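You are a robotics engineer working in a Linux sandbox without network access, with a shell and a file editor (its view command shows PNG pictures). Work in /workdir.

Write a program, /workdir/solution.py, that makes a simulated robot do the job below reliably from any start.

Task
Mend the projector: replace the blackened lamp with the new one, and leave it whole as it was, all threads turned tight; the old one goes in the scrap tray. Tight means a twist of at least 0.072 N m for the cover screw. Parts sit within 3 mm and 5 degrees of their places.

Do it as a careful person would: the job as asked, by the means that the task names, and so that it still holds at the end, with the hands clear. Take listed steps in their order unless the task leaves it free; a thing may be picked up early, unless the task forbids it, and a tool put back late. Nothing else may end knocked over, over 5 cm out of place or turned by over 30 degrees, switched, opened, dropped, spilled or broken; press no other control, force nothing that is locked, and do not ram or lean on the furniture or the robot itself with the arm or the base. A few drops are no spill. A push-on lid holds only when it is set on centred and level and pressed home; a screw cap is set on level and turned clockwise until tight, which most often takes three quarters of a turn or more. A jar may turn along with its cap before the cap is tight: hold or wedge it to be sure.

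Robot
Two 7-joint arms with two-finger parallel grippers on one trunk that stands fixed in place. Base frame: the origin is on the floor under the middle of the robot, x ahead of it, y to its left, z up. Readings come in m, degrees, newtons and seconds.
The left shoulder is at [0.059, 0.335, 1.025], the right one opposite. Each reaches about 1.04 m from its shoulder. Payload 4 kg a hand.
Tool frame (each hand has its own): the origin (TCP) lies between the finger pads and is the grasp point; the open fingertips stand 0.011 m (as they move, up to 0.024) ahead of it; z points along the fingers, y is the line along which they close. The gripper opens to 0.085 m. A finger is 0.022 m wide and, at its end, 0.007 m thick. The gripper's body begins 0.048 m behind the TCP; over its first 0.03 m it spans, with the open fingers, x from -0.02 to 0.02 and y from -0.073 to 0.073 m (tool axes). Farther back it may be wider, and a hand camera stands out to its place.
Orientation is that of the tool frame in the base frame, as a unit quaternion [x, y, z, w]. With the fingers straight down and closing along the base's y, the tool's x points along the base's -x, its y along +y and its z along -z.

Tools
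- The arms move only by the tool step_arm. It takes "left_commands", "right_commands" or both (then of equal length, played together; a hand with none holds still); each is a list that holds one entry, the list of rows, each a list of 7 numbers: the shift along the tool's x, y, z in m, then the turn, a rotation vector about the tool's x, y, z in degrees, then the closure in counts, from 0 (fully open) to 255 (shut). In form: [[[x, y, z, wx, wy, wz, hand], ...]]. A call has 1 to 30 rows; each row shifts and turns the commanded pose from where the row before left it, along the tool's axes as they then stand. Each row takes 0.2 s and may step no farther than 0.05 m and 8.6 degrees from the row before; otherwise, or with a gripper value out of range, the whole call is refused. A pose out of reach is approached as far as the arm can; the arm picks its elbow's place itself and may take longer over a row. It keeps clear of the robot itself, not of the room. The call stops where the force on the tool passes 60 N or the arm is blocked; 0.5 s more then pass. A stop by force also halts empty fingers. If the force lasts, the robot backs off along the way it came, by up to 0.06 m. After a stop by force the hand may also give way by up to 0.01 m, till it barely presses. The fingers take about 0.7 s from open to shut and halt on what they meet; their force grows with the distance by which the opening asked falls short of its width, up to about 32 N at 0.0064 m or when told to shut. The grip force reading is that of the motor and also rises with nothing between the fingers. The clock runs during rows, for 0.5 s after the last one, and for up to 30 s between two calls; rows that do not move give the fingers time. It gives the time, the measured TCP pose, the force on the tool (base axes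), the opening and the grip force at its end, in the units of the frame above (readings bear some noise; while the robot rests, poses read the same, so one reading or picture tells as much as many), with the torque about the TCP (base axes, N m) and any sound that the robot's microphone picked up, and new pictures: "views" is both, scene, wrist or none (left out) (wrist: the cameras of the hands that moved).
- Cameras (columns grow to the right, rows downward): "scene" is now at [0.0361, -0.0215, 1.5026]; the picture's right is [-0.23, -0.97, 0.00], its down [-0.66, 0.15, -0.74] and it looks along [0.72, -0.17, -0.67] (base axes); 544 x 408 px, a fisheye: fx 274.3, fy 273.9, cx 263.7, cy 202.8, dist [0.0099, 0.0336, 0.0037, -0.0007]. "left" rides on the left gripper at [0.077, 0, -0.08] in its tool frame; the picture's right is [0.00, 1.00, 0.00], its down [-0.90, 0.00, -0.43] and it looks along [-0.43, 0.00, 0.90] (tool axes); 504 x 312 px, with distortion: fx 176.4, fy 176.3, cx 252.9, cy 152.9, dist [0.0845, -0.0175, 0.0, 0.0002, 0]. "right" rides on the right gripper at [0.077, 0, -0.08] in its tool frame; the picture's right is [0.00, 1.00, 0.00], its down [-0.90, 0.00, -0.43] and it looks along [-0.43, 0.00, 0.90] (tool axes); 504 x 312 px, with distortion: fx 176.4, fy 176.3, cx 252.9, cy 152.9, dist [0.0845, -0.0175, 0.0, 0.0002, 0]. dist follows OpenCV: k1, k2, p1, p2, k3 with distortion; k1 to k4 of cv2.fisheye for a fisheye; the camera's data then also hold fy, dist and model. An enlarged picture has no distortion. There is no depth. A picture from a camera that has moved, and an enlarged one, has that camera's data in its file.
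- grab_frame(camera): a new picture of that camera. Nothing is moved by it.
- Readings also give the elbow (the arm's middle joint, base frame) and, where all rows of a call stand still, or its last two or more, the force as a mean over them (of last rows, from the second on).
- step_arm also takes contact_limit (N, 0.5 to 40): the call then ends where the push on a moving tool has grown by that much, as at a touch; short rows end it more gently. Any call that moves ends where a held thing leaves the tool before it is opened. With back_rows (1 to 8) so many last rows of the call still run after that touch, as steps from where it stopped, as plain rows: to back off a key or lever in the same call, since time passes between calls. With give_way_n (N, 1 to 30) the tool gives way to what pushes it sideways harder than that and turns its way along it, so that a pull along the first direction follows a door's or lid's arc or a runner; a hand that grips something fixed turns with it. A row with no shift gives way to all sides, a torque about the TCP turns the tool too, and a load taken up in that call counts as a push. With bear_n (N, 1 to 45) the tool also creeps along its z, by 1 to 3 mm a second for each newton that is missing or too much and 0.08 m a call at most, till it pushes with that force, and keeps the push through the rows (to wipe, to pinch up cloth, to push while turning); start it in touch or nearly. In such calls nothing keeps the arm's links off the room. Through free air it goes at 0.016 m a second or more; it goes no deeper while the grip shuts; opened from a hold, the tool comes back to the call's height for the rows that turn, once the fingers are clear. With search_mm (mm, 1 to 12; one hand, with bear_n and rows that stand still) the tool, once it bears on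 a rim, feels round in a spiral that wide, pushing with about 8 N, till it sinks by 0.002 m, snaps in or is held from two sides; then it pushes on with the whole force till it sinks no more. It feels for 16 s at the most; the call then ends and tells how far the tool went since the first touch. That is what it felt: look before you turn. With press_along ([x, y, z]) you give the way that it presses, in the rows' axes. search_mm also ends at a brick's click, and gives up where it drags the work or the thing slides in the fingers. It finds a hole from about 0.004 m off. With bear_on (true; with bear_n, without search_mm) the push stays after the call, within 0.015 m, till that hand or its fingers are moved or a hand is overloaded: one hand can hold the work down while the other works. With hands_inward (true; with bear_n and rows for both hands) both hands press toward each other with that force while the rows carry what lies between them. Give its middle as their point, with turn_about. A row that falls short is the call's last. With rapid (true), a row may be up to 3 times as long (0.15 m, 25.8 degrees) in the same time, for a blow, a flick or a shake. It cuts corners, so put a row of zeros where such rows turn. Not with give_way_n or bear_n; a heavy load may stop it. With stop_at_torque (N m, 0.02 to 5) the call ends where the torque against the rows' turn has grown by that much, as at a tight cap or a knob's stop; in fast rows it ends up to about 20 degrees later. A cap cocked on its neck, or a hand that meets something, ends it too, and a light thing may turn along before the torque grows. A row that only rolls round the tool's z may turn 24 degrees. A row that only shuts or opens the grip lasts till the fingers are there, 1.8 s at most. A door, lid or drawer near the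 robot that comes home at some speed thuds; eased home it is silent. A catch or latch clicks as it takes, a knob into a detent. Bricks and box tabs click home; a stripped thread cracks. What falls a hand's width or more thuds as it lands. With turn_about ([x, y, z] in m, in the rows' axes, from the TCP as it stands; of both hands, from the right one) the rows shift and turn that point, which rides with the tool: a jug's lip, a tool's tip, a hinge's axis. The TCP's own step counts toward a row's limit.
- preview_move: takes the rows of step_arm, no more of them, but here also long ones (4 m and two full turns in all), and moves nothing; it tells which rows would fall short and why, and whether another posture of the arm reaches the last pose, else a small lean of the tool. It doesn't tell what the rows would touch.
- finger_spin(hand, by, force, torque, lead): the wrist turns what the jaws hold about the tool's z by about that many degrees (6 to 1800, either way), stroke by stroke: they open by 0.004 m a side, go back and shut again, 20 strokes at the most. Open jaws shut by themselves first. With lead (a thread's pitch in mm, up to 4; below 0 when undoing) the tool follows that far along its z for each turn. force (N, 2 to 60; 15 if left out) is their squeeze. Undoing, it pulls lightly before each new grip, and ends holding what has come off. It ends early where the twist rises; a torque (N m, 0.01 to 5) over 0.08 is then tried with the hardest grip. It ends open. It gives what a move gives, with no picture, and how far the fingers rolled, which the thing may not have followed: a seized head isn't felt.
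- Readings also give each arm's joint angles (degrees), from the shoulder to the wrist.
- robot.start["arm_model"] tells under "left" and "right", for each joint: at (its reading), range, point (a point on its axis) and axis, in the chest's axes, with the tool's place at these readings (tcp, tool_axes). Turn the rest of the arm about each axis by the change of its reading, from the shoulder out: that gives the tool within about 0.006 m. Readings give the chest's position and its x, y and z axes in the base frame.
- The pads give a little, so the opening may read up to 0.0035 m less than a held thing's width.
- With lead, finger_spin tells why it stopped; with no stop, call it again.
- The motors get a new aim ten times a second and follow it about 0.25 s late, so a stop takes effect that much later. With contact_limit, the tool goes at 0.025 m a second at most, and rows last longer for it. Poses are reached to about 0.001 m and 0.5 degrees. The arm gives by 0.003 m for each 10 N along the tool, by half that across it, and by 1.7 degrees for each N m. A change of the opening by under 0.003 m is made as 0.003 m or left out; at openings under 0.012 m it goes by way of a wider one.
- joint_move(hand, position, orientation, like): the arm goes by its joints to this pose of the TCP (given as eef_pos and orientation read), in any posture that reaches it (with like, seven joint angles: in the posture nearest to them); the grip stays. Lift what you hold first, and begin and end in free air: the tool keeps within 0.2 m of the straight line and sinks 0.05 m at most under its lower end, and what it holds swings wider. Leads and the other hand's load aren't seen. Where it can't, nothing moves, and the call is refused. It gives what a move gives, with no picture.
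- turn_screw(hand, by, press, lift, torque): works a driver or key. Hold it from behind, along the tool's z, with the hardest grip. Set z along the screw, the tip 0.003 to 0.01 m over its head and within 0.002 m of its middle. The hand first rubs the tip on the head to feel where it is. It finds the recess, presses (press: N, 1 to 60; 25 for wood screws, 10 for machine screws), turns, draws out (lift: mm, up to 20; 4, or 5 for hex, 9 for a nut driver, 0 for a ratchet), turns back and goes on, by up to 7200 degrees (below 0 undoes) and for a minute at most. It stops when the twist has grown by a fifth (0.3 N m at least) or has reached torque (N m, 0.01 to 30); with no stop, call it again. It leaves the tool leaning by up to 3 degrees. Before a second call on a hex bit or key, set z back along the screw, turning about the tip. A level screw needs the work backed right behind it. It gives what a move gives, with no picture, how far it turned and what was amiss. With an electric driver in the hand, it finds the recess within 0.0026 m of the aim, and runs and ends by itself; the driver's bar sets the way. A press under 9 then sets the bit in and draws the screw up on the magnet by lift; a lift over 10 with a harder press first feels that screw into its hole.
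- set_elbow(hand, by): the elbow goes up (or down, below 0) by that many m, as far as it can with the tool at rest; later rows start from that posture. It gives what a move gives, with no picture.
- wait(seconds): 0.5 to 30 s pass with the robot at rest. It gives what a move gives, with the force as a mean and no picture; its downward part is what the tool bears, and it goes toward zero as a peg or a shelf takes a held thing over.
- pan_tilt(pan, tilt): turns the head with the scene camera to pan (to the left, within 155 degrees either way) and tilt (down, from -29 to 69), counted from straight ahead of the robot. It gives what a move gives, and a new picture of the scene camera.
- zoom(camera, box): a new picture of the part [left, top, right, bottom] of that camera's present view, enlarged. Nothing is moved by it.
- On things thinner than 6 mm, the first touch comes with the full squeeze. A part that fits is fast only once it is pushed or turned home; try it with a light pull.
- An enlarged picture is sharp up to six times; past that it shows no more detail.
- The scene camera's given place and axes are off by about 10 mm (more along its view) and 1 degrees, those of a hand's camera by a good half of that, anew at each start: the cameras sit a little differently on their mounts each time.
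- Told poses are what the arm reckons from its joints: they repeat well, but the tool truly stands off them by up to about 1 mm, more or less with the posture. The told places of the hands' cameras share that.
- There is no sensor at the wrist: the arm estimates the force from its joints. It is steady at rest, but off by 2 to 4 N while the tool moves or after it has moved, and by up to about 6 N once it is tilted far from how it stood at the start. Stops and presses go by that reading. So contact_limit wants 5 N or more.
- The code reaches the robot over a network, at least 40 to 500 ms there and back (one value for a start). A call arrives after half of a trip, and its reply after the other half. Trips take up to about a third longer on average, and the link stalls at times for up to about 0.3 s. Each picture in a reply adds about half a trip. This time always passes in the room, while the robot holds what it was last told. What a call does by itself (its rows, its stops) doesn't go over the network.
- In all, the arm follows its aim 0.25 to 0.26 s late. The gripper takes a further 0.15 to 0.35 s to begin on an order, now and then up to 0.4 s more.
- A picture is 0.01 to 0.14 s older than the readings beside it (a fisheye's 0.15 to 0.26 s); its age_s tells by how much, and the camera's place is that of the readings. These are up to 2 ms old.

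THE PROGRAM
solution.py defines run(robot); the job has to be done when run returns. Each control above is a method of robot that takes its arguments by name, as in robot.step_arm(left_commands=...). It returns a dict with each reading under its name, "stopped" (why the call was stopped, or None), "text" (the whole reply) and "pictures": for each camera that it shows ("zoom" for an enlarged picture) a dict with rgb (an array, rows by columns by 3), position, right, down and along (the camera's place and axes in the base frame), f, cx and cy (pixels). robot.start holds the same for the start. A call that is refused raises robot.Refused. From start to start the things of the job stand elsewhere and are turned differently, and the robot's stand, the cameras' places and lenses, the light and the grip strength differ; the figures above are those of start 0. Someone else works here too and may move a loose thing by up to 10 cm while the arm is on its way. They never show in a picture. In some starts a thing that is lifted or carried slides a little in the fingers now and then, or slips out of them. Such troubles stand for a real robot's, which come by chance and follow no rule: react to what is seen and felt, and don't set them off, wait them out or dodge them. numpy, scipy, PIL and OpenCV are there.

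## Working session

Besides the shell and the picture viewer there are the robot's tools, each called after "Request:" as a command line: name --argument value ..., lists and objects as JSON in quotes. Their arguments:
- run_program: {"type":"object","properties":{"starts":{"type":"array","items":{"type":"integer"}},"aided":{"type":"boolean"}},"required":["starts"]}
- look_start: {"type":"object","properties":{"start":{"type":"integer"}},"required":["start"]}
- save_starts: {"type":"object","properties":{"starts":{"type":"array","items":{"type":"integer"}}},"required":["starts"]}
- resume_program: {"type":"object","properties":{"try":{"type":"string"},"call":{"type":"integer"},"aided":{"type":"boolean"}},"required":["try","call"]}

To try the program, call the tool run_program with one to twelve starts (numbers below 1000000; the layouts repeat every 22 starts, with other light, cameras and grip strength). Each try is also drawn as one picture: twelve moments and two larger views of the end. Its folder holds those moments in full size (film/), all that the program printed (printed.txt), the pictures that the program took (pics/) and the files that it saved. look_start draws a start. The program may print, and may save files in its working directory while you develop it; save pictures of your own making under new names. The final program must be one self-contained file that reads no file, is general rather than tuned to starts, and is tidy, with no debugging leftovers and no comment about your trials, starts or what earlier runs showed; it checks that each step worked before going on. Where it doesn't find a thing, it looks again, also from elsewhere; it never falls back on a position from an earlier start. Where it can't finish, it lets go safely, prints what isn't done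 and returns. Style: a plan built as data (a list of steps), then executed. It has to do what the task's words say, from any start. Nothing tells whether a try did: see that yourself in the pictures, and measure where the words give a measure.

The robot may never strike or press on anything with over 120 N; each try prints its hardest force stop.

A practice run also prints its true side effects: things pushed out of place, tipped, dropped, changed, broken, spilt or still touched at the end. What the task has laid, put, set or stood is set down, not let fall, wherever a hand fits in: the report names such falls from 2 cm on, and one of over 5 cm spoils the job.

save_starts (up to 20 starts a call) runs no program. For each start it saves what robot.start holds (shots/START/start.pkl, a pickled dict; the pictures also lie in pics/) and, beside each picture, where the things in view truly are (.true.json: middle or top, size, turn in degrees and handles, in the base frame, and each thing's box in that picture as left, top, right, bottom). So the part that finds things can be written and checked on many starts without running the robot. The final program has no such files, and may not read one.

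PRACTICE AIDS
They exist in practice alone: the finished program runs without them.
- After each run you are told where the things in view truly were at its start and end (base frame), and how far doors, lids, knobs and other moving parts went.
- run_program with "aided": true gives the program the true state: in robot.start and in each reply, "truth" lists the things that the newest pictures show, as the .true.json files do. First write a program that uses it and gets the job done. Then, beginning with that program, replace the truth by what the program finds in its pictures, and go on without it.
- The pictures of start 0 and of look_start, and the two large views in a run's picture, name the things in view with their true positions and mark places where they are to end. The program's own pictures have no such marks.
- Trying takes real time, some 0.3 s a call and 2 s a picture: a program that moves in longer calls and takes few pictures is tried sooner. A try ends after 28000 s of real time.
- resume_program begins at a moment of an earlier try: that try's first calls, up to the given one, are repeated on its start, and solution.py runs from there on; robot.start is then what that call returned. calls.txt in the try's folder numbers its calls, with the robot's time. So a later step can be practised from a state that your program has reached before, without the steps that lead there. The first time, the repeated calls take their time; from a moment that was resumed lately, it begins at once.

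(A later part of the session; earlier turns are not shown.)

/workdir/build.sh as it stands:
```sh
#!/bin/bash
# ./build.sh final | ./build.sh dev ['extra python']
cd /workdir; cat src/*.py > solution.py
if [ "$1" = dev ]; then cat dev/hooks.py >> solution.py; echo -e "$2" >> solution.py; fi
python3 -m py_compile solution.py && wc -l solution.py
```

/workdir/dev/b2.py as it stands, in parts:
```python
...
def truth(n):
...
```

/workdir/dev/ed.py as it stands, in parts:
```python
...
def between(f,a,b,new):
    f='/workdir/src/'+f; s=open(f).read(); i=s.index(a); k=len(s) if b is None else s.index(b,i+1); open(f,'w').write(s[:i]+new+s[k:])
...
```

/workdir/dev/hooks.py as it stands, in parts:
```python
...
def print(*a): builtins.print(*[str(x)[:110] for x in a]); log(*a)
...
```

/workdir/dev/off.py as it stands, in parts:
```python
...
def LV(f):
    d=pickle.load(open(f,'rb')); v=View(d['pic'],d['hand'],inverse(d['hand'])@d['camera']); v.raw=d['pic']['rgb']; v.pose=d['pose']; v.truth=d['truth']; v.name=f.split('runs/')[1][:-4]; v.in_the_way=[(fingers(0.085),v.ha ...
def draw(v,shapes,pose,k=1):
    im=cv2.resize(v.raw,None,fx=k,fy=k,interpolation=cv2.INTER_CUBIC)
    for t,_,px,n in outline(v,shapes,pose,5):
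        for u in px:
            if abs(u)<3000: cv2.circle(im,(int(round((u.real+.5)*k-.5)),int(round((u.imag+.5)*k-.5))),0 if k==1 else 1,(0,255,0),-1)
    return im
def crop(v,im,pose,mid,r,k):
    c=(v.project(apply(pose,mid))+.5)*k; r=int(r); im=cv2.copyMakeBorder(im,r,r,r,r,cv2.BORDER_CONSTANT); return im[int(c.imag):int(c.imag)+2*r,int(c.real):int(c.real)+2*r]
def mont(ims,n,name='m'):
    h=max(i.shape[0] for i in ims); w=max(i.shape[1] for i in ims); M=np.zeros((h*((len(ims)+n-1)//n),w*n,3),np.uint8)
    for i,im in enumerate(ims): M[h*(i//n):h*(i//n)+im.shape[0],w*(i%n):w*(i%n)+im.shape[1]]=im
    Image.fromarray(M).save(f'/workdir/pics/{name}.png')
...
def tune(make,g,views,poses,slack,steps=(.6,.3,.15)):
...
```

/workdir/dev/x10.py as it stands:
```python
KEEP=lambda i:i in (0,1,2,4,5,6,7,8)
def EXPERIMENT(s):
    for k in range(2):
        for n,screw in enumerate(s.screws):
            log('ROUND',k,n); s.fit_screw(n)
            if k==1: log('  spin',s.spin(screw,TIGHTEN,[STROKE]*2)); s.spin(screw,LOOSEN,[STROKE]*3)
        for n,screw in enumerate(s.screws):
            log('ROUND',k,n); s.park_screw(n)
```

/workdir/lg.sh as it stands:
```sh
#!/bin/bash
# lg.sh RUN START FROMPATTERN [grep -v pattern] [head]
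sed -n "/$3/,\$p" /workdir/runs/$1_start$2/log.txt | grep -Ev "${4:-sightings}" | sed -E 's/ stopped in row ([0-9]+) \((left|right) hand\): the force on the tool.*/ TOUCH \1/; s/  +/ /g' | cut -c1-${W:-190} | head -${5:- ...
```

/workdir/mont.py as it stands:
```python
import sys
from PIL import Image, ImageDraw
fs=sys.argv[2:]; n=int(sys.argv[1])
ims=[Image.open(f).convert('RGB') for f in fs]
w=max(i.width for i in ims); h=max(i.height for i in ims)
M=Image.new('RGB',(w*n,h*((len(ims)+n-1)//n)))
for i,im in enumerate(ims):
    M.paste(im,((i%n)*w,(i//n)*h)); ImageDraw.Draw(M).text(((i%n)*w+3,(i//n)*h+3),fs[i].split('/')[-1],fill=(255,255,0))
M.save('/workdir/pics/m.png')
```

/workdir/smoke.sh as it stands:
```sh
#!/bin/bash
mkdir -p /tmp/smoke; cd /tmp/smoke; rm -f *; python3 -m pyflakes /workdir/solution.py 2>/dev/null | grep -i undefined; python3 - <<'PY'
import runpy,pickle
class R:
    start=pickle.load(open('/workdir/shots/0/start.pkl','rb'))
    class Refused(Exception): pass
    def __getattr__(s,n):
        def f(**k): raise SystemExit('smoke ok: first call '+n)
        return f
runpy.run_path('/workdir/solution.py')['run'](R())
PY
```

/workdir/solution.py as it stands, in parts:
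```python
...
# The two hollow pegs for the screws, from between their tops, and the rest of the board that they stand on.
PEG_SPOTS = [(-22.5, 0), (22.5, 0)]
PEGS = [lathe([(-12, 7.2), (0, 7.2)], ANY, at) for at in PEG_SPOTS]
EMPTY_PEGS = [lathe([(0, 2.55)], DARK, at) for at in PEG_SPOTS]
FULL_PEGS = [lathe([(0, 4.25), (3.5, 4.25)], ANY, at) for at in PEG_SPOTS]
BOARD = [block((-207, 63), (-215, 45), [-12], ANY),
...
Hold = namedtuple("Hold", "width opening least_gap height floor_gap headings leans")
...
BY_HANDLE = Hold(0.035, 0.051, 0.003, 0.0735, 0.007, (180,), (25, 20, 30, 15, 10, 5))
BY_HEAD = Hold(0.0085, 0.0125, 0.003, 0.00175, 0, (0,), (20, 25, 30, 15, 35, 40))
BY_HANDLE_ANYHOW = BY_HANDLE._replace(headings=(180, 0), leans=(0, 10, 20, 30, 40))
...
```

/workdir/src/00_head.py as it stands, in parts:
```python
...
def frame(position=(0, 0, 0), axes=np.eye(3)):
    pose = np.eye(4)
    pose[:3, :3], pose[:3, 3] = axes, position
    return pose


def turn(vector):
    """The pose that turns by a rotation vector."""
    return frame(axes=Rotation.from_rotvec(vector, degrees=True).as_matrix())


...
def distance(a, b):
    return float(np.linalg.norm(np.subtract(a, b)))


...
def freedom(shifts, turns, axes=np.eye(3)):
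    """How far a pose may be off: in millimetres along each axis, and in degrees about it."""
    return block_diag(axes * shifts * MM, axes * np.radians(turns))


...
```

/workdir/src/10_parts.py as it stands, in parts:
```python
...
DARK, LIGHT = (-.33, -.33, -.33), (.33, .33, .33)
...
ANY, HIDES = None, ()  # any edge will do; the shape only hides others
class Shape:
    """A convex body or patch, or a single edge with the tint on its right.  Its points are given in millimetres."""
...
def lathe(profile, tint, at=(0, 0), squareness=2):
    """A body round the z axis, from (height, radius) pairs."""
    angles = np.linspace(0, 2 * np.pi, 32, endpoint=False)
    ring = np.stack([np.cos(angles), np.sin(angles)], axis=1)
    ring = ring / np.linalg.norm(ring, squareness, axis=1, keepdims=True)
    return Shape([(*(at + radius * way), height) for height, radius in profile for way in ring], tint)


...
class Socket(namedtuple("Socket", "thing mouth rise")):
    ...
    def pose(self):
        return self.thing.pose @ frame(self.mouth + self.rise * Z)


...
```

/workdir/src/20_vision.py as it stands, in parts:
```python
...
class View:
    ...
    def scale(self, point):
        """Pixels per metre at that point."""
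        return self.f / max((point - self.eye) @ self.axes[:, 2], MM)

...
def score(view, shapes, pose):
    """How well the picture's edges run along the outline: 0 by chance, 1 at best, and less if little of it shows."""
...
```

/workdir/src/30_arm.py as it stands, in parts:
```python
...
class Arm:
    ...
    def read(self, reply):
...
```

View /workdir/pics/m.png

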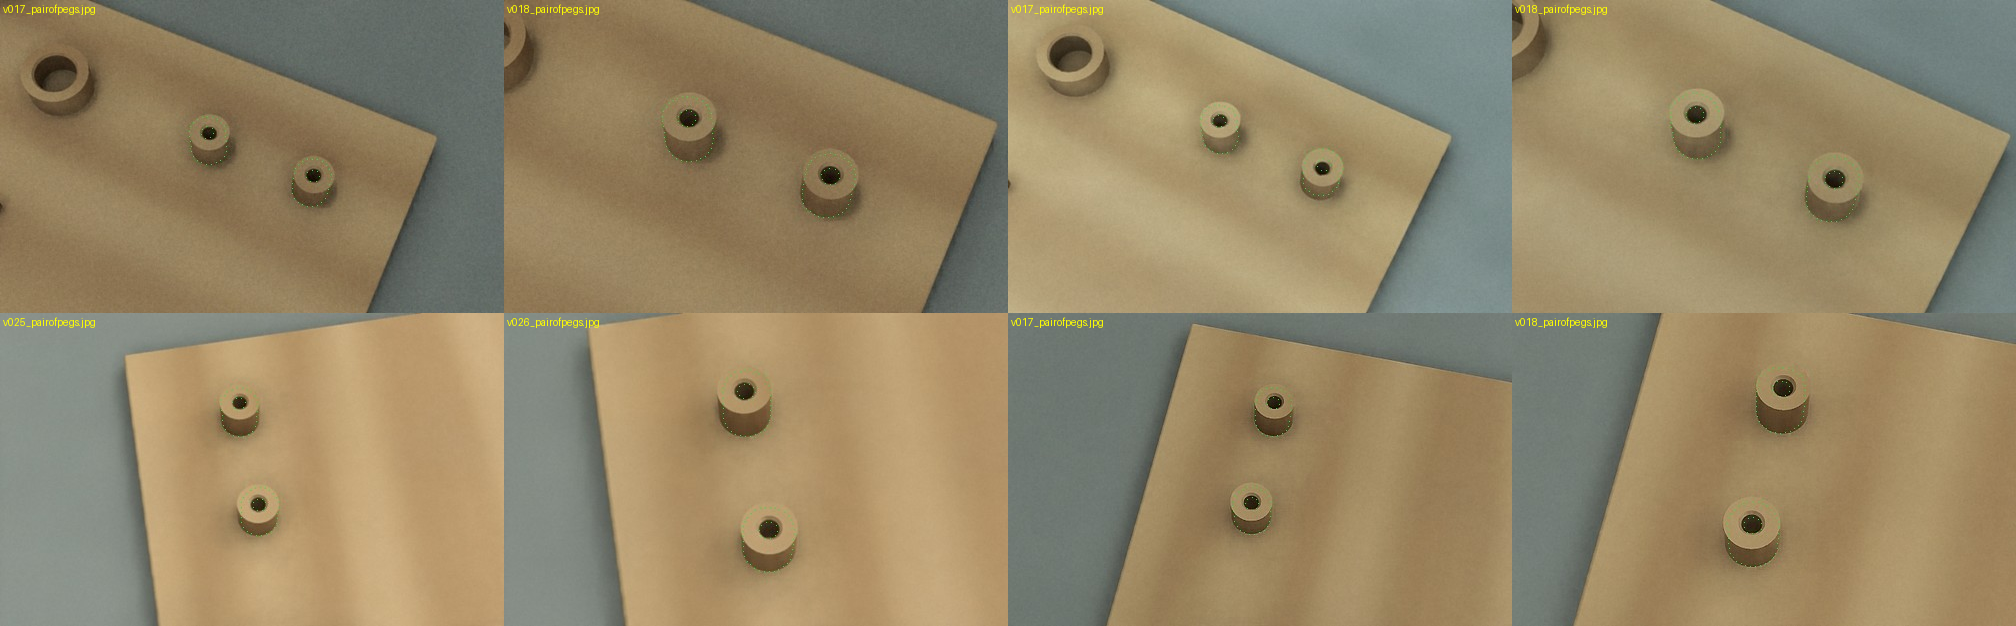

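```bash
cd /workdir && cat > dev/b7.py <<'EOF'
exec(open('/workdir/dev/off.py').read())
def make(g,which='all'):
    x,R,r,d,ey,ex,h=g; S=[]
    for at in((-x,0),(x,0)):
        if which in('all','body'): S+=[lathe([(-h,R),(0,R)],ANY,at)]
        if which in('all','top'): S+=[lathe([(0.01,R)],ANY,at)]
        if which in('all','hole'): S+=[lathe([(0.02,r)],DARK,at)]
    if which in('all','edge'): S+=[Shape([(-45,ey,-h),(ex,ey,-h)],ANY),Shape([(ex,ey,-h),(ex,-30,-h)],ANY)]
    return S
views=[];poses=[]
for f in sorted(glob.glob('/workdir/runs/051*/v*_pairofpegs.pkl')):
    v=LV(f); b=v.truth.get('projector board')
    if not b: continue
    Bp=frame([*b[0]['centre'][:2],0.76])@turn(b[0]['yaw']*Z)@frame([.0722,.085,0])
    if distance(v.pose[:3,3],Bp[:3,3])<.005 and not any(distance(v.eye,w.eye)<.01 and abs(v.f-w.f)<50 for w in views): views.append(v); poses.append(v.pose)
print(len(views))
g=[22.5,7.2,2.55,0,45,63,12]
g,poses=tune(make,g,views,poses,freedom((3,3,.5),(0,0,2)),(.6,.3,.15)); print(g)
for w in('all','body','top','hole','edge'): print(w,[round(score(v,make(g,w),P),2) for v,P in zip(views,poses)])
k=np.argsort([-v.scale(P[:3,3]) for v,P in zip(views,poses)])[:8]
mont([crop(views[i],draw(views[i],make(g),poses[i],4),poses[i],[.0225,0,-.004],200,4) for i in k],4)
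EOF
python3 dev/b7.py
```

```text
23
[22.65  8.1   3.    0.   44.85 62.85 11.85]
all [0.9, 0.88, 0.86, 0.81, 0.91, 0.85, 0.85, 0.84, 0.92, 0.9, 0.86, 0.89, 0.84, 0.9, 0.86, 0.92, 0.89, 0.91, 0.86, 0.93, 0.91, 0.92, 0.88]
body [0.76, 0.74, 0.72, 0.7, 0.8, 0.75, 0.71, 0.76, 0.81, 0.8, 0.8, 0.78, 0.77, 0.79, 0.77, 0.8, 0.78, 0.8, 0.77, 0.84, 0.8, 0.82, 0.78]
top [0.9, 0.86, 0.76, 0.71, 0.89, 0.8, 0.74, 0.76, 0.93, 0.87, 0.9, 0.82, 0.77, 0.85, 0.8, 0.92, 0.87, 0.88, 0.81, 0.94, 0.91, 0.91, 0.85]
hole [0.99, 0.99, 0.99, 0.99, 0.99, 0.99, 0.99, 0.99, 0.99, 0.99, 0.93, 0.99, 0.99, 0.99, 0.99, 0.99, 0.99, 0.98, 0.98, 0.98, 0.99, 0.99, 0.98]
edge [0.98, 0.98, 0.99, 0.99, 0.98, 0.99, 0.99, 0.97, 0.99, 0.99, 0.9, 0.99, 0.98, 0.99, 0.99, 0.99, 0.99, 0.98, 0.99, 0.98, 0.98, 0.99, 0.99]
```

View /workdir/pics/m.png

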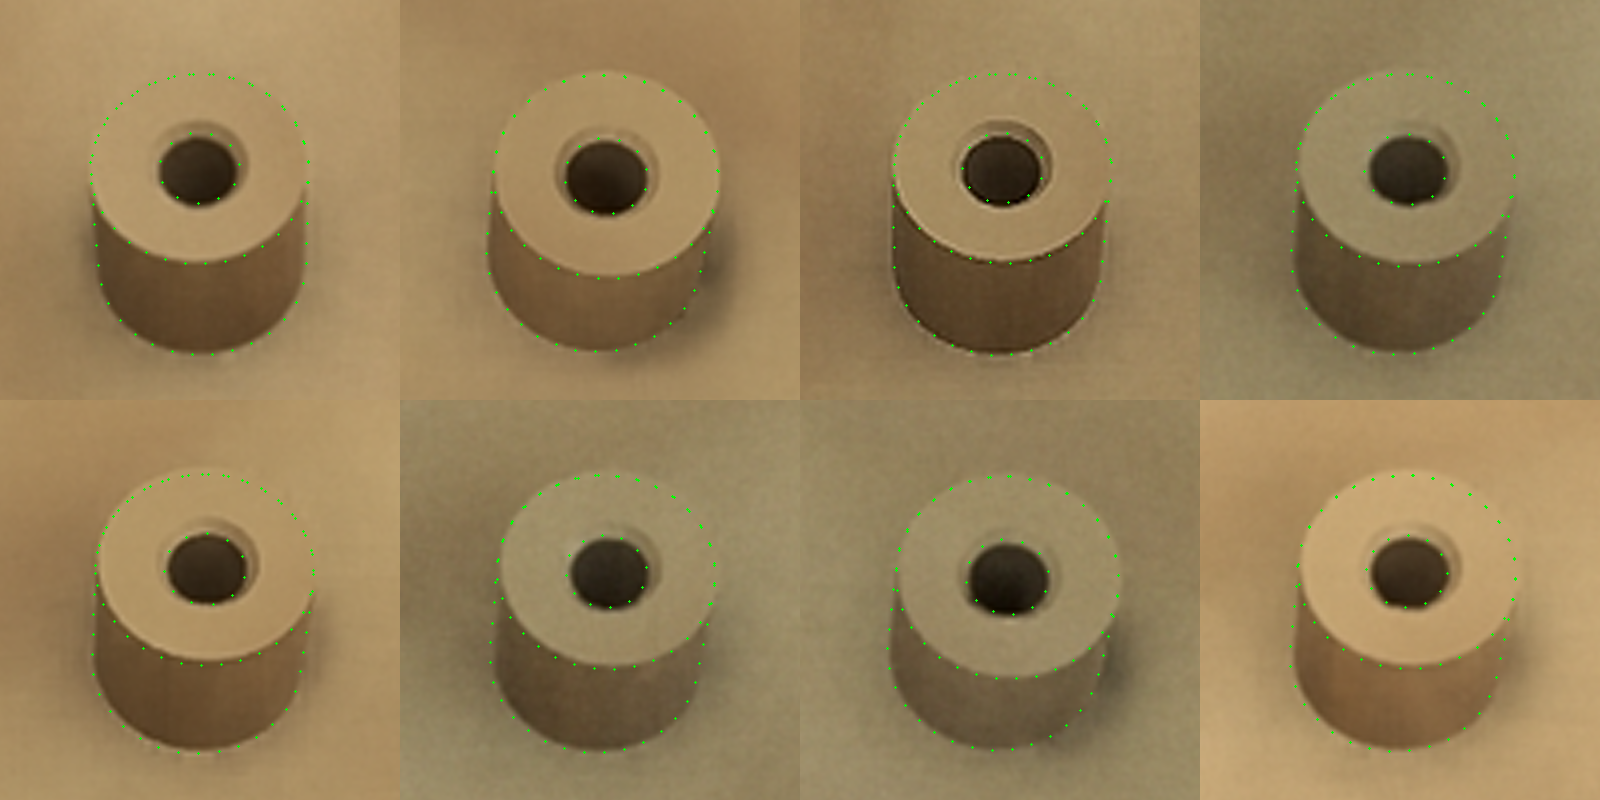

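```bash
cd /workdir && cat > /tmp/e.py <<'EOF'
import sys; sys.path.insert(0,'/workdir/dev'); from ed import *
between(P,'PEG_SPOTS =','FULL_PEGS','''PEG_SPOTS = [(-22.6, 0), (22.6, 0)]
PEGS = [lathe(profile, ANY, at) for at in PEG_SPOTS for profile in ([(-12, 8.15), (0, 8.15)], [(0, 8.15)])]
EMPTY_PEGS = [lathe([(0, 2.9)], DARK, at) for at in PEG_SPOTS]
''')
sub(P,"BY_HEAD = Hold(0.0085, 0.0125,","BY_HEAD = Hold(0.0085, 0.013,")
EOF
python3 /tmp/e.py; sed -i 's/^def EXPERIMENT(s):/def EXPERIMENT(s):\n    if s.screws[1].socket is not s.screws[1].peg: return/' dev/x10.py; ./build.sh dev "ATTEMPTS=2" && cat dev/x10.py >> solution.py && ./smoke.sh
```

```text
2017 solution.pysmoke ok: first call step_arm
```

Request:
run_program --starts '[0,6,10,18]' --aided true

```text
start 0: the program ran to its end; ended at 756 s after 398 calls; force stops 0; side effects: pj board is still touched; picture: runs/052_start0/film.png
truly, at the start (base frame, m): projector middle [0.638, 0.055, 0.81], turned -82.0 degrees; lamp middle [0.787, -0.163, 0.776], turned 168.0 degrees; lamp cover middle [0.646, -0.004, 0.843], turned -82.0 degrees; cover screw middle [0.666, -0.038, 0.882], turned -82.0 degrees; cover screw middle [0.626, 0.03, 0.882], turned -82.0 degrees; scrap tray top [0.707, 0.282, 0.744], turned -72.0 degrees; scrap tray middle [0.707, 0.282, 0.752], turned -72.0 degrees; stubby screwdriver middle [0.673, -0.19, 0.764], turned -84.0 degrees; projector board middle [0.675, -0.25, 0.75], turned -84.0 degrees
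truly, at the end (base frame, m): projector middle [0.638, 0.055, 0.81], turned -82.0 degrees; lamp middle [0.788, -0.163, 0.776], turned 168.0 degrees; lamp cover middle [0.646, -0.004, 0.843], turned -82.0 degrees; cover screw middle [0.666, -0.038, 0.885], turned 50.0 degrees; cover screw middle [0.769, -0.335, 0.759], turned 4.0 degrees; scrap tray top [0.707, 0.282, 0.744], turned -72.0 degrees; projector board middle [0.675, -0.25, 0.75], turned -84.0 degrees; stubby screwdriver middle [0.673, -0.19, 0.764], turned -84.0 degrees; projector leaflet middle [0.964, -0.013, 0.873], turned -83.0 degrees; scrap tray middle [0.707, 0.282, 0.752], turned -72.0 degrees
The projector is mended.
CRASH Trouble('the fingertips do not come down beside the screw')

start 6: the program ran to its end; ended at 836 s after 476 calls; force stops 0; side effects: none; picture: runs/052_start6/film.png
truly, at the start (base frame, m): projector middle [0.696, 0.137, 0.81], turned -116.0 degrees; lamp middle [0.73, -0.056, 0.776], turned 50.0 degrees; lamp cover middle [0.67, 0.084, 0.843], turned -116.0 degrees; scrap tray top [0.724, 0.367, 0.744], turned -107.0 degrees; stubby screwdriver middle [0.682, -0.105, 0.764], turned -87.0 degrees; projector board middle [0.68, -0.166, 0.75], turned -87.0 degrees
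truly, at the end (base frame, m): projector middle [0.696, 0.137, 0.81], turned -116.0 degrees; lamp middle [0.638, -0.218, 0.776], turned 80.0 degrees; lamp cover middle [0.67, 0.083, 0.843], turned -117.0 degrees; cover screw middle [0.769, -0.208, 0.759], turned -23.0 degrees; scrap tray top [0.724, 0.367, 0.744], turned -107.0 degrees; projector board middle [0.681, -0.163, 0.75], turned -87.0 degrees; stubby screwdriver middle [0.686, -0.101, 0.764], turned -88.0 degrees; projector leaflet middle [0.966, 0.078, 0.873], turned -87.0 degrees; scrap tray middle [0.724, 0.367, 0.752], turned -107.0 degrees
The projector is mended.
CRASH Trouble('the screw is not in its hole')

start 10: the program ran to its end; ended at 914 s after 600 calls; force stops 0; side effects: pj driver on the floor; picture: runs/052_start10/film.png
truly, at the start (base frame, m): projector middle [0.523, 0.428, 0.81], turned -45.0 degrees; lamp middle [0.841, 0.478, 0.752], turned 145.0 degrees; lamp cover middle [0.565, 0.386, 0.843], turned -45.0 degrees; cover screw middle [0.601, 0.371, 0.882], turned -45.0 degrees; cover screw middle [0.529, 0.401, 0.882], turned -45.0 degrees; scrap tray top [0.48, 0.657, 0.744], turned -41.0 degrees; scrap tray middle [0.48, 0.657, 0.752], turned -41.0 degrees
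truly, at the end (base frame, m): projector middle [0.523, 0.428, 0.81], turned -45.0 degrees; lamp middle [0.841, 0.478, 0.752], turned 145.0 degrees; lamp cover middle [0.565, 0.386, 0.843], turned -45.0 degrees; scrap tray top [0.48, 0.657, 0.744], turned -41.0 degrees; scrap tray middle [0.48, 0.657, 0.752], turned -41.0 degrees
Could not break the cover screws loose: found no screwdriver.
Could not put away what is held: found no screwdriver.
Not done: break the cover screws loose; undo the first screw; stand the first screw in its peg; undo the secon

start 18: the program ran to its end; ended at 511 s after 281 calls; force stops 0; side effects: pj screw0 is still touched; picture: runs/052_start18/film.png
truly, at the start (base frame, m): projector middle [0.589, 0.144, 0.81], turned -79.0 degrees; lamp middle [0.833, -0.03, 0.752], turned 93.0 degrees; lamp cover middle [0.6, 0.086, 0.843], turned -79.0 degrees; cover screw middle [0.579, 0.118, 0.882], turned -79.0 degrees; scrap tray top [0.681, 0.392, 0.744], turned -110.0 degrees; scrap tray middle [0.681, 0.392, 0.752], turned -110.0 degrees
truly, at the end (base frame, m): projector middle [0.59, 0.144, 0.81], turned -79.0 degrees; lamp middle [0.833, -0.03, 0.752], turned 93.0 degrees; lamp cover middle [0.601, 0.086, 0.843], turned -79.0 degrees; cover screw middle [0.496, -0.411, 1.024], turned 156.0 degrees; cover screw middle [0.579, 0.118, 0.882], turned -44.0 degrees; scrap tray top [0.681, 0.392, 0.744], turned -110.0 degrees; scrap tray middle [0.681, 0.392, 0.752], turned -110.0 degrees; projector board middle [0.67, -0.174, 0.75], turned -88.0 degrees
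Could not stand the first screw in its peg: the screw does not go into its hole.
CRASH TypeError("'NoneType' object is not subscriptable")
```

```bash
cd /workdir && for s in 0 18; do echo == $s; W=200 ./lg.sh 052 $s 'STEP 6' 'sightings|plan projector' 75; done
```

```text
== 0
 442 c233 STEP 6 stand the first screw in its peg real 556
 449 c237 ELBOW [1.8, 45.6, -48.3, 76.9, 45.7, 55.3, -33.7] [16.5, 38.2, -17.8, 77.5, 18.1, 46.8, -15.9] None
 449 c238 examine right projector v044 score 0.98 [ 0.6452 -0.0037 0.8067] d 0.24 err [ 0. 0.3 -0.5] yaw -83.1/-82.0 tilt 0.0/0
 449 c239 head v045 score 0.77 off [0.4 1. 0. ] true [([1.1, -0.8, 0.9], 51.0, 0)]
 461 c246 right 15 {'contact_limit': 6} [0.6651, -0.039, 0.9098] F [-2.3, 2.7, 3.5] T -0.03 w 0.0127 g 0.1 j [18, 44, -16, 73, 18, 46, -17] TOUCH 15
 465 c248 pinched w 0.0092 g 32.1 right [ 0.6649 -0.0384 0.9218] tilt 20 posture [ 0.597 41.669 45.82 -6.762]
 465 c248 plan pair of pegs cost 0.1 right [ 0.7709 -0.2892 0.7621] tilt 149 posture [ 0.992 122.085 144.771 84.057]
 470 c252 examine right pair of pegs v046 score 0.66 [ 0.7664 -0.3119 0.7607] d 0.16 err [-0.7 1. 0.7] yaw -83.8/-84.0
 470 c253 head v047 score 0.32 off [0.7 0.3 0. ] true [([0.9, -1.3, 1.8], 37.0, 0)]
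 480 c259 right 15 {'contact_limit': 6} [0.7639, -0.2894, 0.7862] F [-0.1, 0.8, 1.2] T 0.05 w 0.0092 g 31.6 j [-3, 56, -12, 71, 14, 34, -6] TOUCH 13
 480 c259 screw at [array([-0. , 0.1, 2. ])] tilt 0.2
 487 c264 head v048 score 0.75 off [ 1. -0.1 0. ] true [([1.1, -0.4, 0.1], 34.0, 0)]
 487 c264 STEP 7 undo the second screw real 598
 500 c269 examine left projector v049 score 0.98 [ 0.6463 -0.0048 0.8079] d 0.22 err [ 0.6 -0.8 0.7] yaw -82.6/-82.0 tilt 0.0/0
 508 c272 left 26 {'contact_limit': 6} [0.6375, 0.0112, 0.9082] F [0.1, 1.4, 2.5] T 0.18 w 0.0 g 22.3 j [28, 56, -2, 42, 1, 82, -2] TOUCH 18
 514 c276 left 26 {'contact_limit': 6} [0.6274, 0.0297, 0.912] F [-0.6, 0.1, 3.0] T 0.02 w 0.0 g 22.1 j [27, 52, -2, 49, 1, 79, -1] TOUCH 11
 619 c313 left 26 {'contact_limit': 6} [0.6274, 0.0298, 0.9151] F [-0.3, -0.1, 2.2] T -0.01 w 0.0 g 25.9 j [43, 56, 43, 50, -34, 84, 16] TOUCH 10
 623 c316 spin 1 1 7 height 3.1 hold True seated 3.8
 623 c316 STEP 8 stand the second screw in its peg real 745
 634 c321 examine right projector v050 score 0.98 [ 0.6453 -0.0042 0.8069] d 0.24 err [-0.6 -0.2 -0.3] yaw -82.4/-82.0 tilt 0.0/0
 634 c322 head v051 score 0.79 off [-0.4 -0.2 0. ] true [([0.8, 0.2, 0.8], 39.0, 0)]
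 646 c329 right 15 {'contact_limit': 6} [0.625, 0.0299, 0.9098] F [-1.2, 2.6, 2.0] T 0.12 w 0.0127 g 0.1 j [22, 44, -19, 73, 16, 46, -4] TOUCH 15
 654 c331 pinched w 0.0092 g 13.6 right [0.6253 0.0299 0.9212] tilt 20 posture [ 0.599 41.905 46.712 7.624]
 654 c331 plan pair of pegs cost 0.1 right [ 0.7768 -0.3335 0.7621] tilt 146 posture [ 1.007 120.975 147.363 94.505]
 660 c335 examine right pair of pegs v052 score 0.54 [ 0.7668 -0.3123 0.7607] d 0.16 err [-0.3 0.6 0.7] yaw -84.0/-84.0
 669 c339 ELBOW [52.0, 52.5, 43.7, 88.3, 7.3, 33.9, -76.6] [36.8, 46.7, 15.7, 87.4, 41.8, 41.3, -102.6] None
 669 c340 examine right pair of pegs v053 score 0.68 [ 0.7664 -0.3119 0.7607] d 0.25 err [-0.7 1. 0.7] yaw -83.9/-84.0
 669 c341 examine right pair of pegs v054 score 0.66 [ 0.7665 -0.312 0.7607] d 0.25 err [-0.6 0.9 0.7] yaw -83.8/-84.0
 676 c345 head v055 score 0.44 off [-0. 0.1 0. ] true [([0.8, -0.2, 1.4], 4.0, 0)]
 686 c351 right 15 {'contact_limit': 6} [0.7692, -0.3353, 0.786] F [-1.9, 2.3, 1.0] T -0.21 w 0.0092 g 13.7 j [-19, 62, -38, 68, 45, 42, -19] TOUCH 13
 686 c351 screw at [array([ 0.2, -0.7, 1.8])] tilt 0.4
 692 c356 head v056 score 0.71 off [-0.6 -0.2 0. ] true [([0.6, -0.3, 0.1], 4.0, 0)]
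 692 c356 The projector is mended.
 692 c356 ROUND 0 0
 692 c356 plan pair of pegs cost 0.1 right [ 0.7654 -0.2894 0.787 ] tilt 20 posture [ 0.604 55.676 34.135 4.26 ]
 698 c360 examine right pair of pegs v057 score 0.69 [ 0.7668 -0.3117 0.7607] d 0.16 err [-0.3 1.3 0.7] yaw -83.6/-84.0
 698 c361 head v058 score 0.74 off [ 0.9 -0.1 0. ] true [([0.8, -0.7, 0.1], 34.0, 0)]
 707 c365 right 15 {'contact_limit': 6} [0.7658, -0.289, 0.7859] F [-1.4, 0.5, 1.1] T 0.01 w 0.0132 g 0.1 j [-14, 61, -35, 70, 45, 41, -25] TOUCH 15
 710 c367 pinched w 0.0088 g 31.6 right [ 0.7653 -0.2892 0.7981] tilt 20 posture [ 0.605 54.711 35.213 4.734]
 720 c371 ELBOW [3.6, 43.7, -43.5, 76.7, 40.8, 53.5, -30.8] [15.7, 38.1, -18.8, 77.3, 18.4, 47.1, -16.3] None
 720 c372 examine right projector v059 score 0.98 [ 0.6456 -0.0039 0.8068] d 0.24 err [-0.2 0.1 -0.4] yaw -82.5/-82.0 tilt 0.0/0
 720 c373 head v060 score 0.27 off [-0.2 -0.2 0. ] true [([1.1, -0.5, 0.3], 51.0, 2)]
 730 c379 right 15 {'contact_limit': 6} [0.6663, -0.037, 0.9128] F [-1.4, 4.3, 1.5] T -0.14 w 0.0088 g 31.8 j [17, 44, -18, 72, 19, 46, -16] TOUCH 15
 730 c379 screw at [array([-0.2, 0.7, 0.6])] tilt 0.2
 737 c384 head v061 score 0.76 off [-0.4 0.7 0. ] true [([1.2, -0.5, 0.9], 50.0, 0)]
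 737 c384 ROUND 0 1
 737 c384 plan pair of pegs cost 0.1 right [ 0.7706 -0.334 0.787 ] tilt 20 posture [ 0.609 56.2 35.048 10.657]
 744 c388 examine right pair of pegs v062 score 0.67 [ 0.7665 -0.3124 0.7607] d 0.16 err [-0.6 0.5 0.7] yaw -84.1/-84.0
 744 c389 head v063 score 0.69 off [-0.5 0.3 0. ] true [([0.7, -0.4, 0.1], 4.0, 0)]
 756 c396 Traceback (most recent call last):
 File "solution.py", line 2013, in run
 if EXPERIMENT: EXPERIMENT(STATE['job'])
 ~~~~~~~~~~^^^^^^^^^^^^^^
 File "solution.py", line 2023, in EXPERIMENT
 log('ROUND',k,n); s.fit_screw(n)
 ~~~~~~~~~~~^^^
 File "solution.py", line 1469, in fit_screw
 self.move_screw(self.screws[number], self.screws[number].hole)
 ~~~~~~~~~~~~~~~^^^^^^^^^^^^^^^^^^^^^^^^^^^^^^^^^^^^^^^^^^^^^^^
 File "solution.py", line 1614, in move_screw
 arm = self.holder(screw) or self.take_screw(screw, goal)
 ~~~~~~~~~~~~~~~^^^^^^^^^^^^^
 File "solution.py", line 1913, in g
 r=f(s,*a,**k)
 File "solution.py", line 1596, in take_screw
 raise Trouble("the fingertips do not come down beside the screw")
<run_path>.Trouble: the fingertips do not come down beside the screw

 756 c396 END real 871
== 18
 411 c233 STEP 6 stand the first screw in its peg real 510
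 422 c238 examine right projector v042 score 0.98 [0.6009 0.0856 0.807 ] d 0.25 err [-0.1 0. -0.2] yaw -79.4/-79.0 tilt 0.0/0
 422 c239 head v043 score 0.79 off [-0.6 0.1 0. ] true [([0.3, 0.5, 0.7], 45.0, 0)]
 433 c246 right 15 {'contact_limit': 6} [0.6229, 0.0525, 0.91] F [0.4, 0.7, 1.8] T -0.09 w 0.0128 g 0.1 j [28, 44, -9, 71, 5, 46, 4] TOUCH 15
 437 c248 pinched w 0.0088 g 30.9 right [0.6225 0.052 0.9218] tilt 20 posture [ 0.609 43.182 48.048 9.522]
 437 c248 plan pair of pegs cost 0.1 right [ 0.7675 -0.2143 0.759 ] tilt 146 posture [ 1.022 120.65 151.049 109.052]
 443 c252 examine right pair of pegs v044 score 0.80 [ 0.7588 -0.2391 0.7575] d 0.17 err [-1.1 -1. -2.5] yaw -86.2/-86.0
 443 c253 head v045 score 0.30 off [-0.7 -0.1 0. ] true [([0.4, -0.2, 1.0], 9.0, 0)]
 451 c259 right 15 {'contact_limit': 6} [0.7569, -0.216, 0.7865] F [0.1, 1.3, 1.5] T -0.04 w 0.0088 g 30.7 j [11, 56, 2, 71, 1, 34, -7] TOUCH 10
 451 c259 screw at [array([-0.3, 0.6, 5.4])] tilt 0.1
 468 c260 right 3 {'search_mm': 3, 'bear_n': 8.2} [0.7592, -0.2135, 0.7862] F [-2.6, 2.3, 8.9] T -0.17 w 0.0088 g 30.8 j [11, 56, 2, 70, 1, 34, -8] the right tool went since the first touch: [0.0024, 
 468 c260 TROUBLE the screw does not go into its hole ['park_screw', 'move_screw']
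 472 c262 STEP 6 stand the first screw in its peg real 589
 472 c262 plan pair of pegs cost 0.1 right [ 0.7653 -0.216 0.759 ] tilt 146 posture [ 1.02 120.719 151.141 109.126]
 476 c265 examine right pair of pegs v046 score 0.77 [ 0.7583 -0.2391 0.7575] d 0.17 err [-0.4 -0.4 -2.5] yaw -86.9/-87.0
 476 c266 head v047 score 0.38 off [-0.9 -0.2 0. ] true [([0.8, -0.5, 0.2], 13.0, 1)]
 482 c270 right 15 {'contact_limit': 6} [0.757, -0.2165, 0.7865] F [0.4, 0.6, 1.6] T -0.05 w 0.0088 g 31.0 j [11, 56, 2, 70, 1, 35, -8] TOUCH 11
 482 c270 screw at [array([-0.2, 0.1, 5.4])] tilt 0.4
 499 c271 right 3 {'search_mm': 3, 'bear_n': 9.3} [0.7593, -0.2201, 0.7864] F [1.7, 2.1, 7.3] T -0.05 w 0.0088 g 31.0 j [11, 56, 3, 71, 1, 33, -8] the right tool went since the first touch: [0.0014, -
 499 c271 TROUBLE the screw does not go into its hole ['park_screw', 'move_screw']
 499 c271 Could not stand the first screw in its peg: the screw does not go into its hole.
 509 c276 spots v048 60 [(0.63, -0.22), (0.6, -0.25), (0.67, -0.23), (0.62, -0.18), (0.59, -0.15)]
 510 c278 spots v049 60 [(0.63, -0.22), (0.6, -0.25), (0.67, -0.23), (0.62, -0.18), (0.59, -0.15)]
 510 c278 taken cover screw w 0.0088 g 30.5 j [-32.3, 20.9, -32.2, 84.0, 11.4, 78.3, 143.6]
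 510 c279 Traceback (most recent call last):
 File "solution.py", line 2012, in run
 _run(Proxy(robot))
 ~~~~^^^^^^^^^^^^^^
 File "solution.py", line 1842, in run
 perform(job, measure, robot.Refused)
 ~~~~~~~^^^^^^^^^^^^^^^^^^^^^^^^^^^^^
 File "solution.py", line 1829, in perform
 step.action(job, *step.arguments)
 ~~~~~~~~~~~^^^^^^^^^^^^^^^^^^^^^^
 File "solution.py", line 1491, in put_away
 self.move_to_free_spot(arm.held)
 ~~~~~~~~~~~~~~~~~~~~~~^^^^^^^^^^
 File "solution.py", line 1523, in move_to_free_spot
 self.lay_on_the_way(part, upright)
 ~~~~~~~~~~~~~~~~~~~^^^^^^^^^^^^^^^
 File "solution.py", line 1533, in lay_on_the_way
 self.carry(part, None, places)
 ~~~~~~~~~~^^^^^^^^^^^^^^^^^^^^
 File "solution.py", line 1325, in carry
 self.put(self.take(part, anchor, places), anchor, places)
 ~~~~~~~~^^^^^^^^^^^^^^^^^^^^^^^^^^^^^^^^^^^^^^^^^^^^^^^^^
 File "solution.py", line 1272, in put
 arm.check_grip()
 ~~~~~~~~~~~~~~^^
 File "solution.py", line 1913, in g
 r=f(s,*a,**k)
 File "solution.py", line 882, in check_grip
 may_swing = not part.is_round(part.origin)
 ~~~~~~~~~~~~~^^^^^^^^^^^^^
 File "solution.py", line 278, in is_round
 return is_upright(pose) and len(self.stances[0].turns) == 1
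 ~~~~~~~~~~^^^^^^
 File "solution.py", line 314, in is_upright
 return pose[2, 2] > 0.95
 ~~~~^^^^^^
TypeError: 'NoneType' object is not subscriptable

 510 c279 END real 651
```

```bash
cd /workdir && W=200 ./lg.sh 052 10 'STEP 4' 'JOINT_MOVE' 40
```

```text
 151 c94 STEP 4 break the cover screws loose real 171
 151 c94 plan projector cost 1.4 left [0.5709 0.4211 0.9342] tilt 10 posture [ 0.546 31.968 60.864 -80.524]
 157 c98 examine left projector v027 score 0.99 [0.5652 0.3851 0.8067] d 0.23 err [ 0.3 -0.7 -0.5] yaw -45.2/-45.0 tilt 0.0/0
 157 c99 head v028 score 0.79 off [-0.6 0.4 0. ] true [([0.1, 0.9, 0.8], -45.0, 0)]
 157 c99 slots 0 v029 score 0.79 bearing 44.9 off [-0.6 0.4] true [45.0] [(-45.0, 0, 0.887, [-0.5, 1.3])]
 157 c99 plan projector cost 1.0 left [0.4859 0.4428 0.9347] tilt 10 posture [ 0.467 21.648 52.231 -72.344]
 162 c103 examine left projector v030 score 0.99 [0.5648 0.385 0.8062] d 0.23 err [-0.1 -0.7 -1. ] yaw -45.2/-45.0 tilt 0.0/0
 162 c104 head v031 score 0.84 off [ 0.2 -0.4 0. ] true [([0.4, 1.0, 1.2], -45.0, 0)]
 162 c104 slots 1 v032 score 0.84 bearing 44.8 off [ 0.2 -0.4] true [45.0] [(-45.0, 0, 0.887, [0.6, 0.6])]
 162 c104 plan screwdriver cost 0.8 left [0.7348 0.3409 0.7784] tilt 20 posture [ 0.597 55.667 39.52 -59.375]
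 168 c108 examine left screwdriver v033 score 0.76 [0.7979 0.2924 0.7539] d 0.23 err [-0.8 -1.5 -1.9] yaw 143.3/-36.0 tilt 83.5/0
 184 c118 taken screwdriver w 0.0353 g 30.3 j [-13.1, 49.6, -12.2, 69.1, -5.9, 47.0, 46.1]
 184 c119 grip screwdriver v034 sc 0.89 moved [ 1.1 -0.8 -2.3] turn [ 0. 0.6 -0.7] w 0.0353 new err [-0.8 -0.2 -1.3] yaw 143.9/-35.0 tilt 84.0/2
 184 c119 swing left 0 radial 4 gate 2 merit 49 entry 28 start 23 angle 53 w 0.0353 tilt 64
 188 c120 REFUSED joint_move it found no way there; nothing moved
 200 c127 TROUBLE the screwdriver slipped out of the fingers ['drive_screws', 'drive', 'turn_joints', 'joint_move', 'read']
 202 c128 left 1 {} [0.7706, 0.1291, 1.1533] F [-1.4, 0.0, -4.1] T 0.15 w 0.0128 g 0.0 j [-26, 42, -71, 87, -85, -29, -36] heard: thud, thud, thud
 203 c129 STEP 4 break the cover screws loose real 221
 221 c133 examine left screwdriver v035 score 0.42 [0.758 0.1446 0.7543] d 0.27 no truth
 221 c134 examine left screwdriver v036 score 0.38 [0.7573 0.1456 0.7536] d 0.27 no truth
 230 c141 sightings screwdriver 3.7s v037 [(0.68, [0.964, 0.613, 0.76]), (0.55, [0.799, 0.409, 0.76]), (0.52, [0.853, 0.367, 0.76])] no truth
 243 c144 examine left screwdriver v038 score 0.29 [0.8953 0.589 0.754 ] d 0.25 no truth
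 243 c145 examine left screwdriver v039 score 0.32 [0.8952 0.5901 0.7545] d 0.25 no truth
 252 c149 ELBOW [40.4, 60.1, 45.6, 67.9, 0.7, 51.2, -77.6] [29.2, 54.8, 19.2, 67.3, 29.2, 54.8, -95.2] None
 252 c150 examine left screwdriver v040 score 0.36 [0.7798 0.3753 0.754 ] d 0.26 no truth
 252 c151 examine left screwdriver v041 score 0.33 [0.7795 0.3756 0.7541] d 0.26 no truth
 257 c155 examine left screwdriver v042 score 0.35 [0.8008 0.3011 0.7545] d 0.24 no truth
 257 c156 examine left screwdriver v043 score 0.31 [0.8012 0.3005 0.7539] d 0.24 no truth
 262 c163 sightings screwdriver 2.5s v044 [(0.69, [0.531, 0.615, 0.76]), (0.46, [0.845, -0.032, 0.76]), (0.45, [0.631, 0.806, 0.76])] no truth
 274 c166 ELBOW [-93.0, 65.1, -61.1, 76.3, 14.3, 65.2, 90.6] [-75.1, 50.9, -17.7, 77.2, -26.1, 68.5, 120.2] None
 274 c167 examine left screwdriver v045 score 0.42 [0.5554 0.6483 0.7545] d 0.27 no truth
 274 c168 examine left screwdriver v046 score 0.39 [0.5559 0.6485 0.755 ] d 0.27 no truth
 286 c173 examine right screwdriver v047 score 0.29 [ 0.7896 -0.0151 0.7543] d 0.27 no truth
 286 c174 examine right screwdriver v048 score 0.30 [0.8089 0.0001 0.7539] d 0.28 no truth
 299 c179 examine left screwdriver v049 score 0.16 [0.6817 0.8389 0.7545] d 0.30 no truth
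 299 c180 examine left screwdriver v050 score 0.22 [0.6791 0.845 0.7545] d 0.30 no truth
 309 c183 ELBOW [-12.7, 20.0, -46.5, 88.8, 27.8, 66.1, 130.6] [-5.3, 17.4, -35.0, 89.2, 22.5, 64.3, 135.0] None
 309 c188 sightings screwdriver 1.9s v051 [(0.64, [0.549, 0.65, 0.76]), (0.63, [0.463, 0.405, 0.76]), (0.52, [0.44, 0.454, 0.76])] no truth
 319 c191 examine left screwdriver v052 score 0.41 [0.4895 0.707 0.7545] d 0.25 no truth
 319 c192 examine left screwdriver v053 score 0.38 [0.4903 0.7079 0.7548] d 0.25 no truth
```

```bash
cd /workdir && W=200 ./lg.sh 052 6 'STEP 6' 'sightings|plan |File|~~|\^\^' 60; grep TROUBLE runs/052_start6/log.txt; cd runs/052_start0; python3 /workdir/mont.py 4 v044*.jpg v045*.jpg v046*.jpg v047*.jpg v048*.jpg v052*.jpg v054*.jpg v055*.jpg v057*.jpg v059*.jpg v060*.jpg v061*.jpg
```

```text
 479 c270 STEP 6 stand the first screw in its peg real 592
 490 c275 examine right projector v047 score 0.98 [0.671 0.083 0.8072] d 0.25 err [ 2.3 -1.1 0. ] yaw -117.3/-116.0 tilt 0.0/0
 490 c276 head v048 score 0.75 off [0.8 0.3 0. ] true [([-1.4, 1.0, 0.4], 3.0, 0)]
 501 c283 right 15 {'contact_limit': 6} [0.6679, 0.0438, 0.91] F [-0.5, 2.7, 2.5] T -0.35 w 0.0132 g 0.2 j [30, 48, -3, 61, 2, 51, 0] TOUCH 15
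 504 c285 pinched w 0.0092 g 24.2 right [0.6676 0.0441 0.9219] tilt 20 posture [ 0.641 48.006 53.135 0.745]
 510 c289 examine right pair of pegs v049 score 0.73 [ 0.769 -0.2347 0.7591] d 0.17 err [ 0.3 -1. -0.9] yaw -87.3/-87.0
 510 c290 head v050 score 0.26 off [ 0.1 -1.4 0. ] true [([-0.3, 2.2, 0.9], -26.0, 1)]
 518 c296 right 15 {'contact_limit': 6} [0.7682, -0.2122, 0.7865] F [-0.2, 2.1, 4.0] T -0.26 w 0.0092 g 23.8 j [12, 57, 4, 67, -1, 36, -7] TOUCH 10
 518 c296 screw at [array([ 0.2, -0.1, 3.9])] tilt 0.3
 523 c301 head v051 score 0.78 off [ 0.8 -0.2 0. ] true [([-0.7, 1.3, 1.6], -25.0, 0)]
 523 c301 STEP 7 undo the second screw real 631
 535 c306 examine left projector v052 score 0.98 [0.6691 0.0841 0.8075] d 0.22 err [0.3 0. 0.3] yaw -117.2/-116.0 tilt 0.0/0
 543 c309 left 26 {'contact_limit': 6} [0.6706, 0.1024, 0.9081] F [0.1, 1.0, 1.7] T -0.11 w 0.0 g 34.9 j [32, 56, 34, 46, -28, 84, 11] TOUCH 18
 549 c313 left 26 {'contact_limit': 6} [0.6727, 0.1234, 0.912] F [0.7, 0.1, 2.9] T -0.04 w 0.0 g 34.8 j [30, 55, 33, 48, -27, 83, 13] TOUCH 13
 654 c354 left 26 {'contact_limit': 6} [0.6722, 0.1243, 0.915] F [0.0, 0.2, 1.3] T -0.06 w 0.0 g 35.3 j [34, 57, 46, 48, -37, 86, 18] TOUCH 12
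 657 c357 spin 1 1 7 height 3.0 hold True seated 3.9
 657 c357 STEP 8 stand the second screw in its peg real 787
 668 c362 examine right projector v053 score 0.98 [0.6708 0.0834 0.8068] d 0.25 err [ 2. -0.7 -0.4] yaw -117.3/-116.0 tilt 0.0/0
 668 c363 head v054 score 0.77 off [-1.1 -0.7 0. ] true [([-1.1, 0.9, 0.9], 15.0, 0)]
 679 c370 right 15 {'contact_limit': 6} [0.6747, 0.1226, 0.9101] F [-0.5, 1.4, 0.9] T -0.3 w 0.0132 g 0.1 j [36, 56, -4, 45, 6, 59, -7] TOUCH 15
 682 c372 pinched w 0.0088 g 45.2 right [0.6743 0.1228 0.9213] tilt 20 posture [ 0.687 56.31 61.517 -5.541]
 689 c376 examine right pair of pegs v055 score 0.69 [ 0.7688 -0.2345 0.7591] d 0.17 err [ 0.1 -0.8 -0.9] yaw -87.3/-87.0
 689 c377 head v056 score 0.45 off [-1.8 -0.1 0. ] true [([-0.5, 1.2, 0.1], -14.0, 0)]
 697 c383 right 15 {'contact_limit': 6} [0.7694, -0.257, 0.7862] F [-1.9, 2.1, 2.7] T -0.22 w 0.0088 g 44.5 j [7, 56, 1, 69, 0, 35, -4] TOUCH 9
 697 c383 screw at [array([-0.5, 0.1, 3.6])] tilt 0.1
 703 c388 head v057 score 0.78 off [-2. -0.3 0. ] true [([-0.9, 1.3, 1.6], -13.0, 0)]
 703 c388 The projector is mended.
 703 c388 ROUND 0 0
 708 c392 examine right pair of pegs v058 score 0.75 [ 0.7673 -0.2351 0.7591] d 0.17 err [-0.3 -1.5 -0.9] yaw -87.4/-87.0
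 708 c393 head v059 score 0.75 off [ 1. -0.4 0. ] true [([-0.3, 0.9, 1.6], -25.0, 0)]
 719 c400 right 15 {'contact_limit': 6} [0.7675, -0.2135, 0.7866] F [-0.9, 2.2, 1.6] T -0.27 w 0.0127 g 0.1 j [11, 57, 2, 67, 1, 36, -8] TOUCH 13
 722 c402 pinched w 0.0088 g 45.0 right [ 0.7678 -0.2134 0.7984] tilt 20 posture [ 0.618 56.28 37.92 -10.711]
 728 c406 examine right projector v060 score 0.98 [0.6709 0.0832 0.8074] d 0.25 err [ 2.2 -0.9 0.2] yaw -117.3/-116.0 tilt 0.0/0
 728 c407 head v061 score 0.22 off [2. 0.4 0. ] true [([-1.3, 1.1, 0.3], 4.0, 0)]
 737 c413 right 15 {'contact_limit': 6} [0.6682, 0.0444, 0.9133] F [-0.2, 2.3, 0.2] T -0.23 w 0.0088 g 44.9 j [29, 48, -6, 62, 5, 51, -2] TOUCH 14
 737 c413 screw at [array([-0.3, -0.2, 0.5])] tilt 0.1
 744 c418 head v062 score 0.76 off [1.1 0.4 0. ] true [([-1.5, 0.7, 0.3], 4.0, 0)]
 744 c418 ROUND 0 1
 750 c422 examine right pair of pegs v063 score 0.78 [ 0.7675 -0.2352 0.7591] d 0.17 err [-0.2 -1.6 -0.9] yaw -87.6/-87.0
 750 c423 head v064 score 0.74 off [-0.5 0.4 0. ] true [([-1.0, 1.4, 1.6], -13.0, 0)]
 758 c427 right 15 {'contact_limit': 6} [0.7696, -0.2576, 0.7861] F [-1.3, 1.6, 0.5] T -0.19 w 0.0127 g 0.1 j [7, 56, 2, 69, 0, 35, -4] TOUCH 15
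 762 c429 pinched w 0.0088 g 45.2 right [ 0.7702 -0.2587 0.7988] tilt 20 posture [ 0.612 55.54 36.396 -6.295]
 768 c433 examine right projector v065 score 0.96 [0.6708 0.0833 0.8069] d 0.25 err [ 2.1 -0.9 -0.3] yaw -117.3/-116.0 tilt 0.0/0
 768 c434 head v066 score 0.35 off [-0.8 -0.6 0. ] true [([-0.6, 0.8, -0.4], 13.0, 0)]
 775 c438 right 15 {'contact_limit': 6} [0.6753, 0.1237, 0.9133] F [1.6, 3.1, 2.6] T -0.2 w 0.0088 g 44.7 j [36, 56, -4, 44, 6, 60, -6] TOUCH 15
 775 c438 screw at [array([0. , 0.4, 0.9])] tilt 0.2
 781 c443 head v067 score 0.77 off [-0.8 -0.6 0. ] true [([-1.4, 1.0, 0.7], 9.0, 0)]
 781 c443 ROUND 0 0
 785 c447 examine right projector v068 score 0.98 [0.6711 0.0831 0.8074] d 0.25 err [ 2.2 -0.9 0.2] yaw -117.1/-116.0 tilt 0.0/0
 785 c448 head v069 score 0.76 off [0.6 0.4 0. ] true [([-1.5, 0.8, 0.3], 4.0, 0)]
 796 c455 right 15 {'contact_limit': 6} [0.6677, 0.0431, 0.9101] F [-0.6, 2.1, 1.6] T -0.3 w 0.0127 g 0.0 j [29, 48, -5, 62, 5, 50, -1] TOUCH 15
 799 c457 pinched w 0.0092 g 26.7 right [0.6681 0.0431 0.9221] tilt 20 posture [ 0.639 47.66 52.174 1.611]
 805 c461 examine right pair of pegs v070 score 0.74 [ 0.7679 -0.2358 0.7591] d 0.17 err [ 0.2 -2.2 -0.9] yaw -87.6/-87.0
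 805 c462 head v071 score 0.33 off [ 0.9 -0.1 0. ] true [([-0.8, 1.6, 0.9], -26.0, 0)]
 813 c468 right 15 {'contact_limit': 6} [0.7674, -0.2137, 0.7893] F [0.1, 2.2, 0.3] T -0.29 w 0.0092 g 26.2 j [11, 57, 2, 67, 1, 36, -8] TOUCH 8
 813 c468 screw at [array([ 0.4, -0.4, 6.7])] tilt 0.1
 830 c469 right 3 {'search_mm': 3, 'bear_n': 6.8} [0.7684, -0.2092, 0.7864] F [-0.3, -2.5, 6.8] T -0.12 w 0.0092 g 26.0 j [12, 57, 2, 67, 1, 36, -8] the right tool went since the first touch: [0.0006,
 836 c474 head v072 score 0.30 off [2. 2.8 0. ] true [([0.1, 2.5, 1.6], -23.0, 0)]
 836 c474 Traceback (most recent call last):
 if EXPERIMENT: EXPERIMENT(STATE['job'])
```

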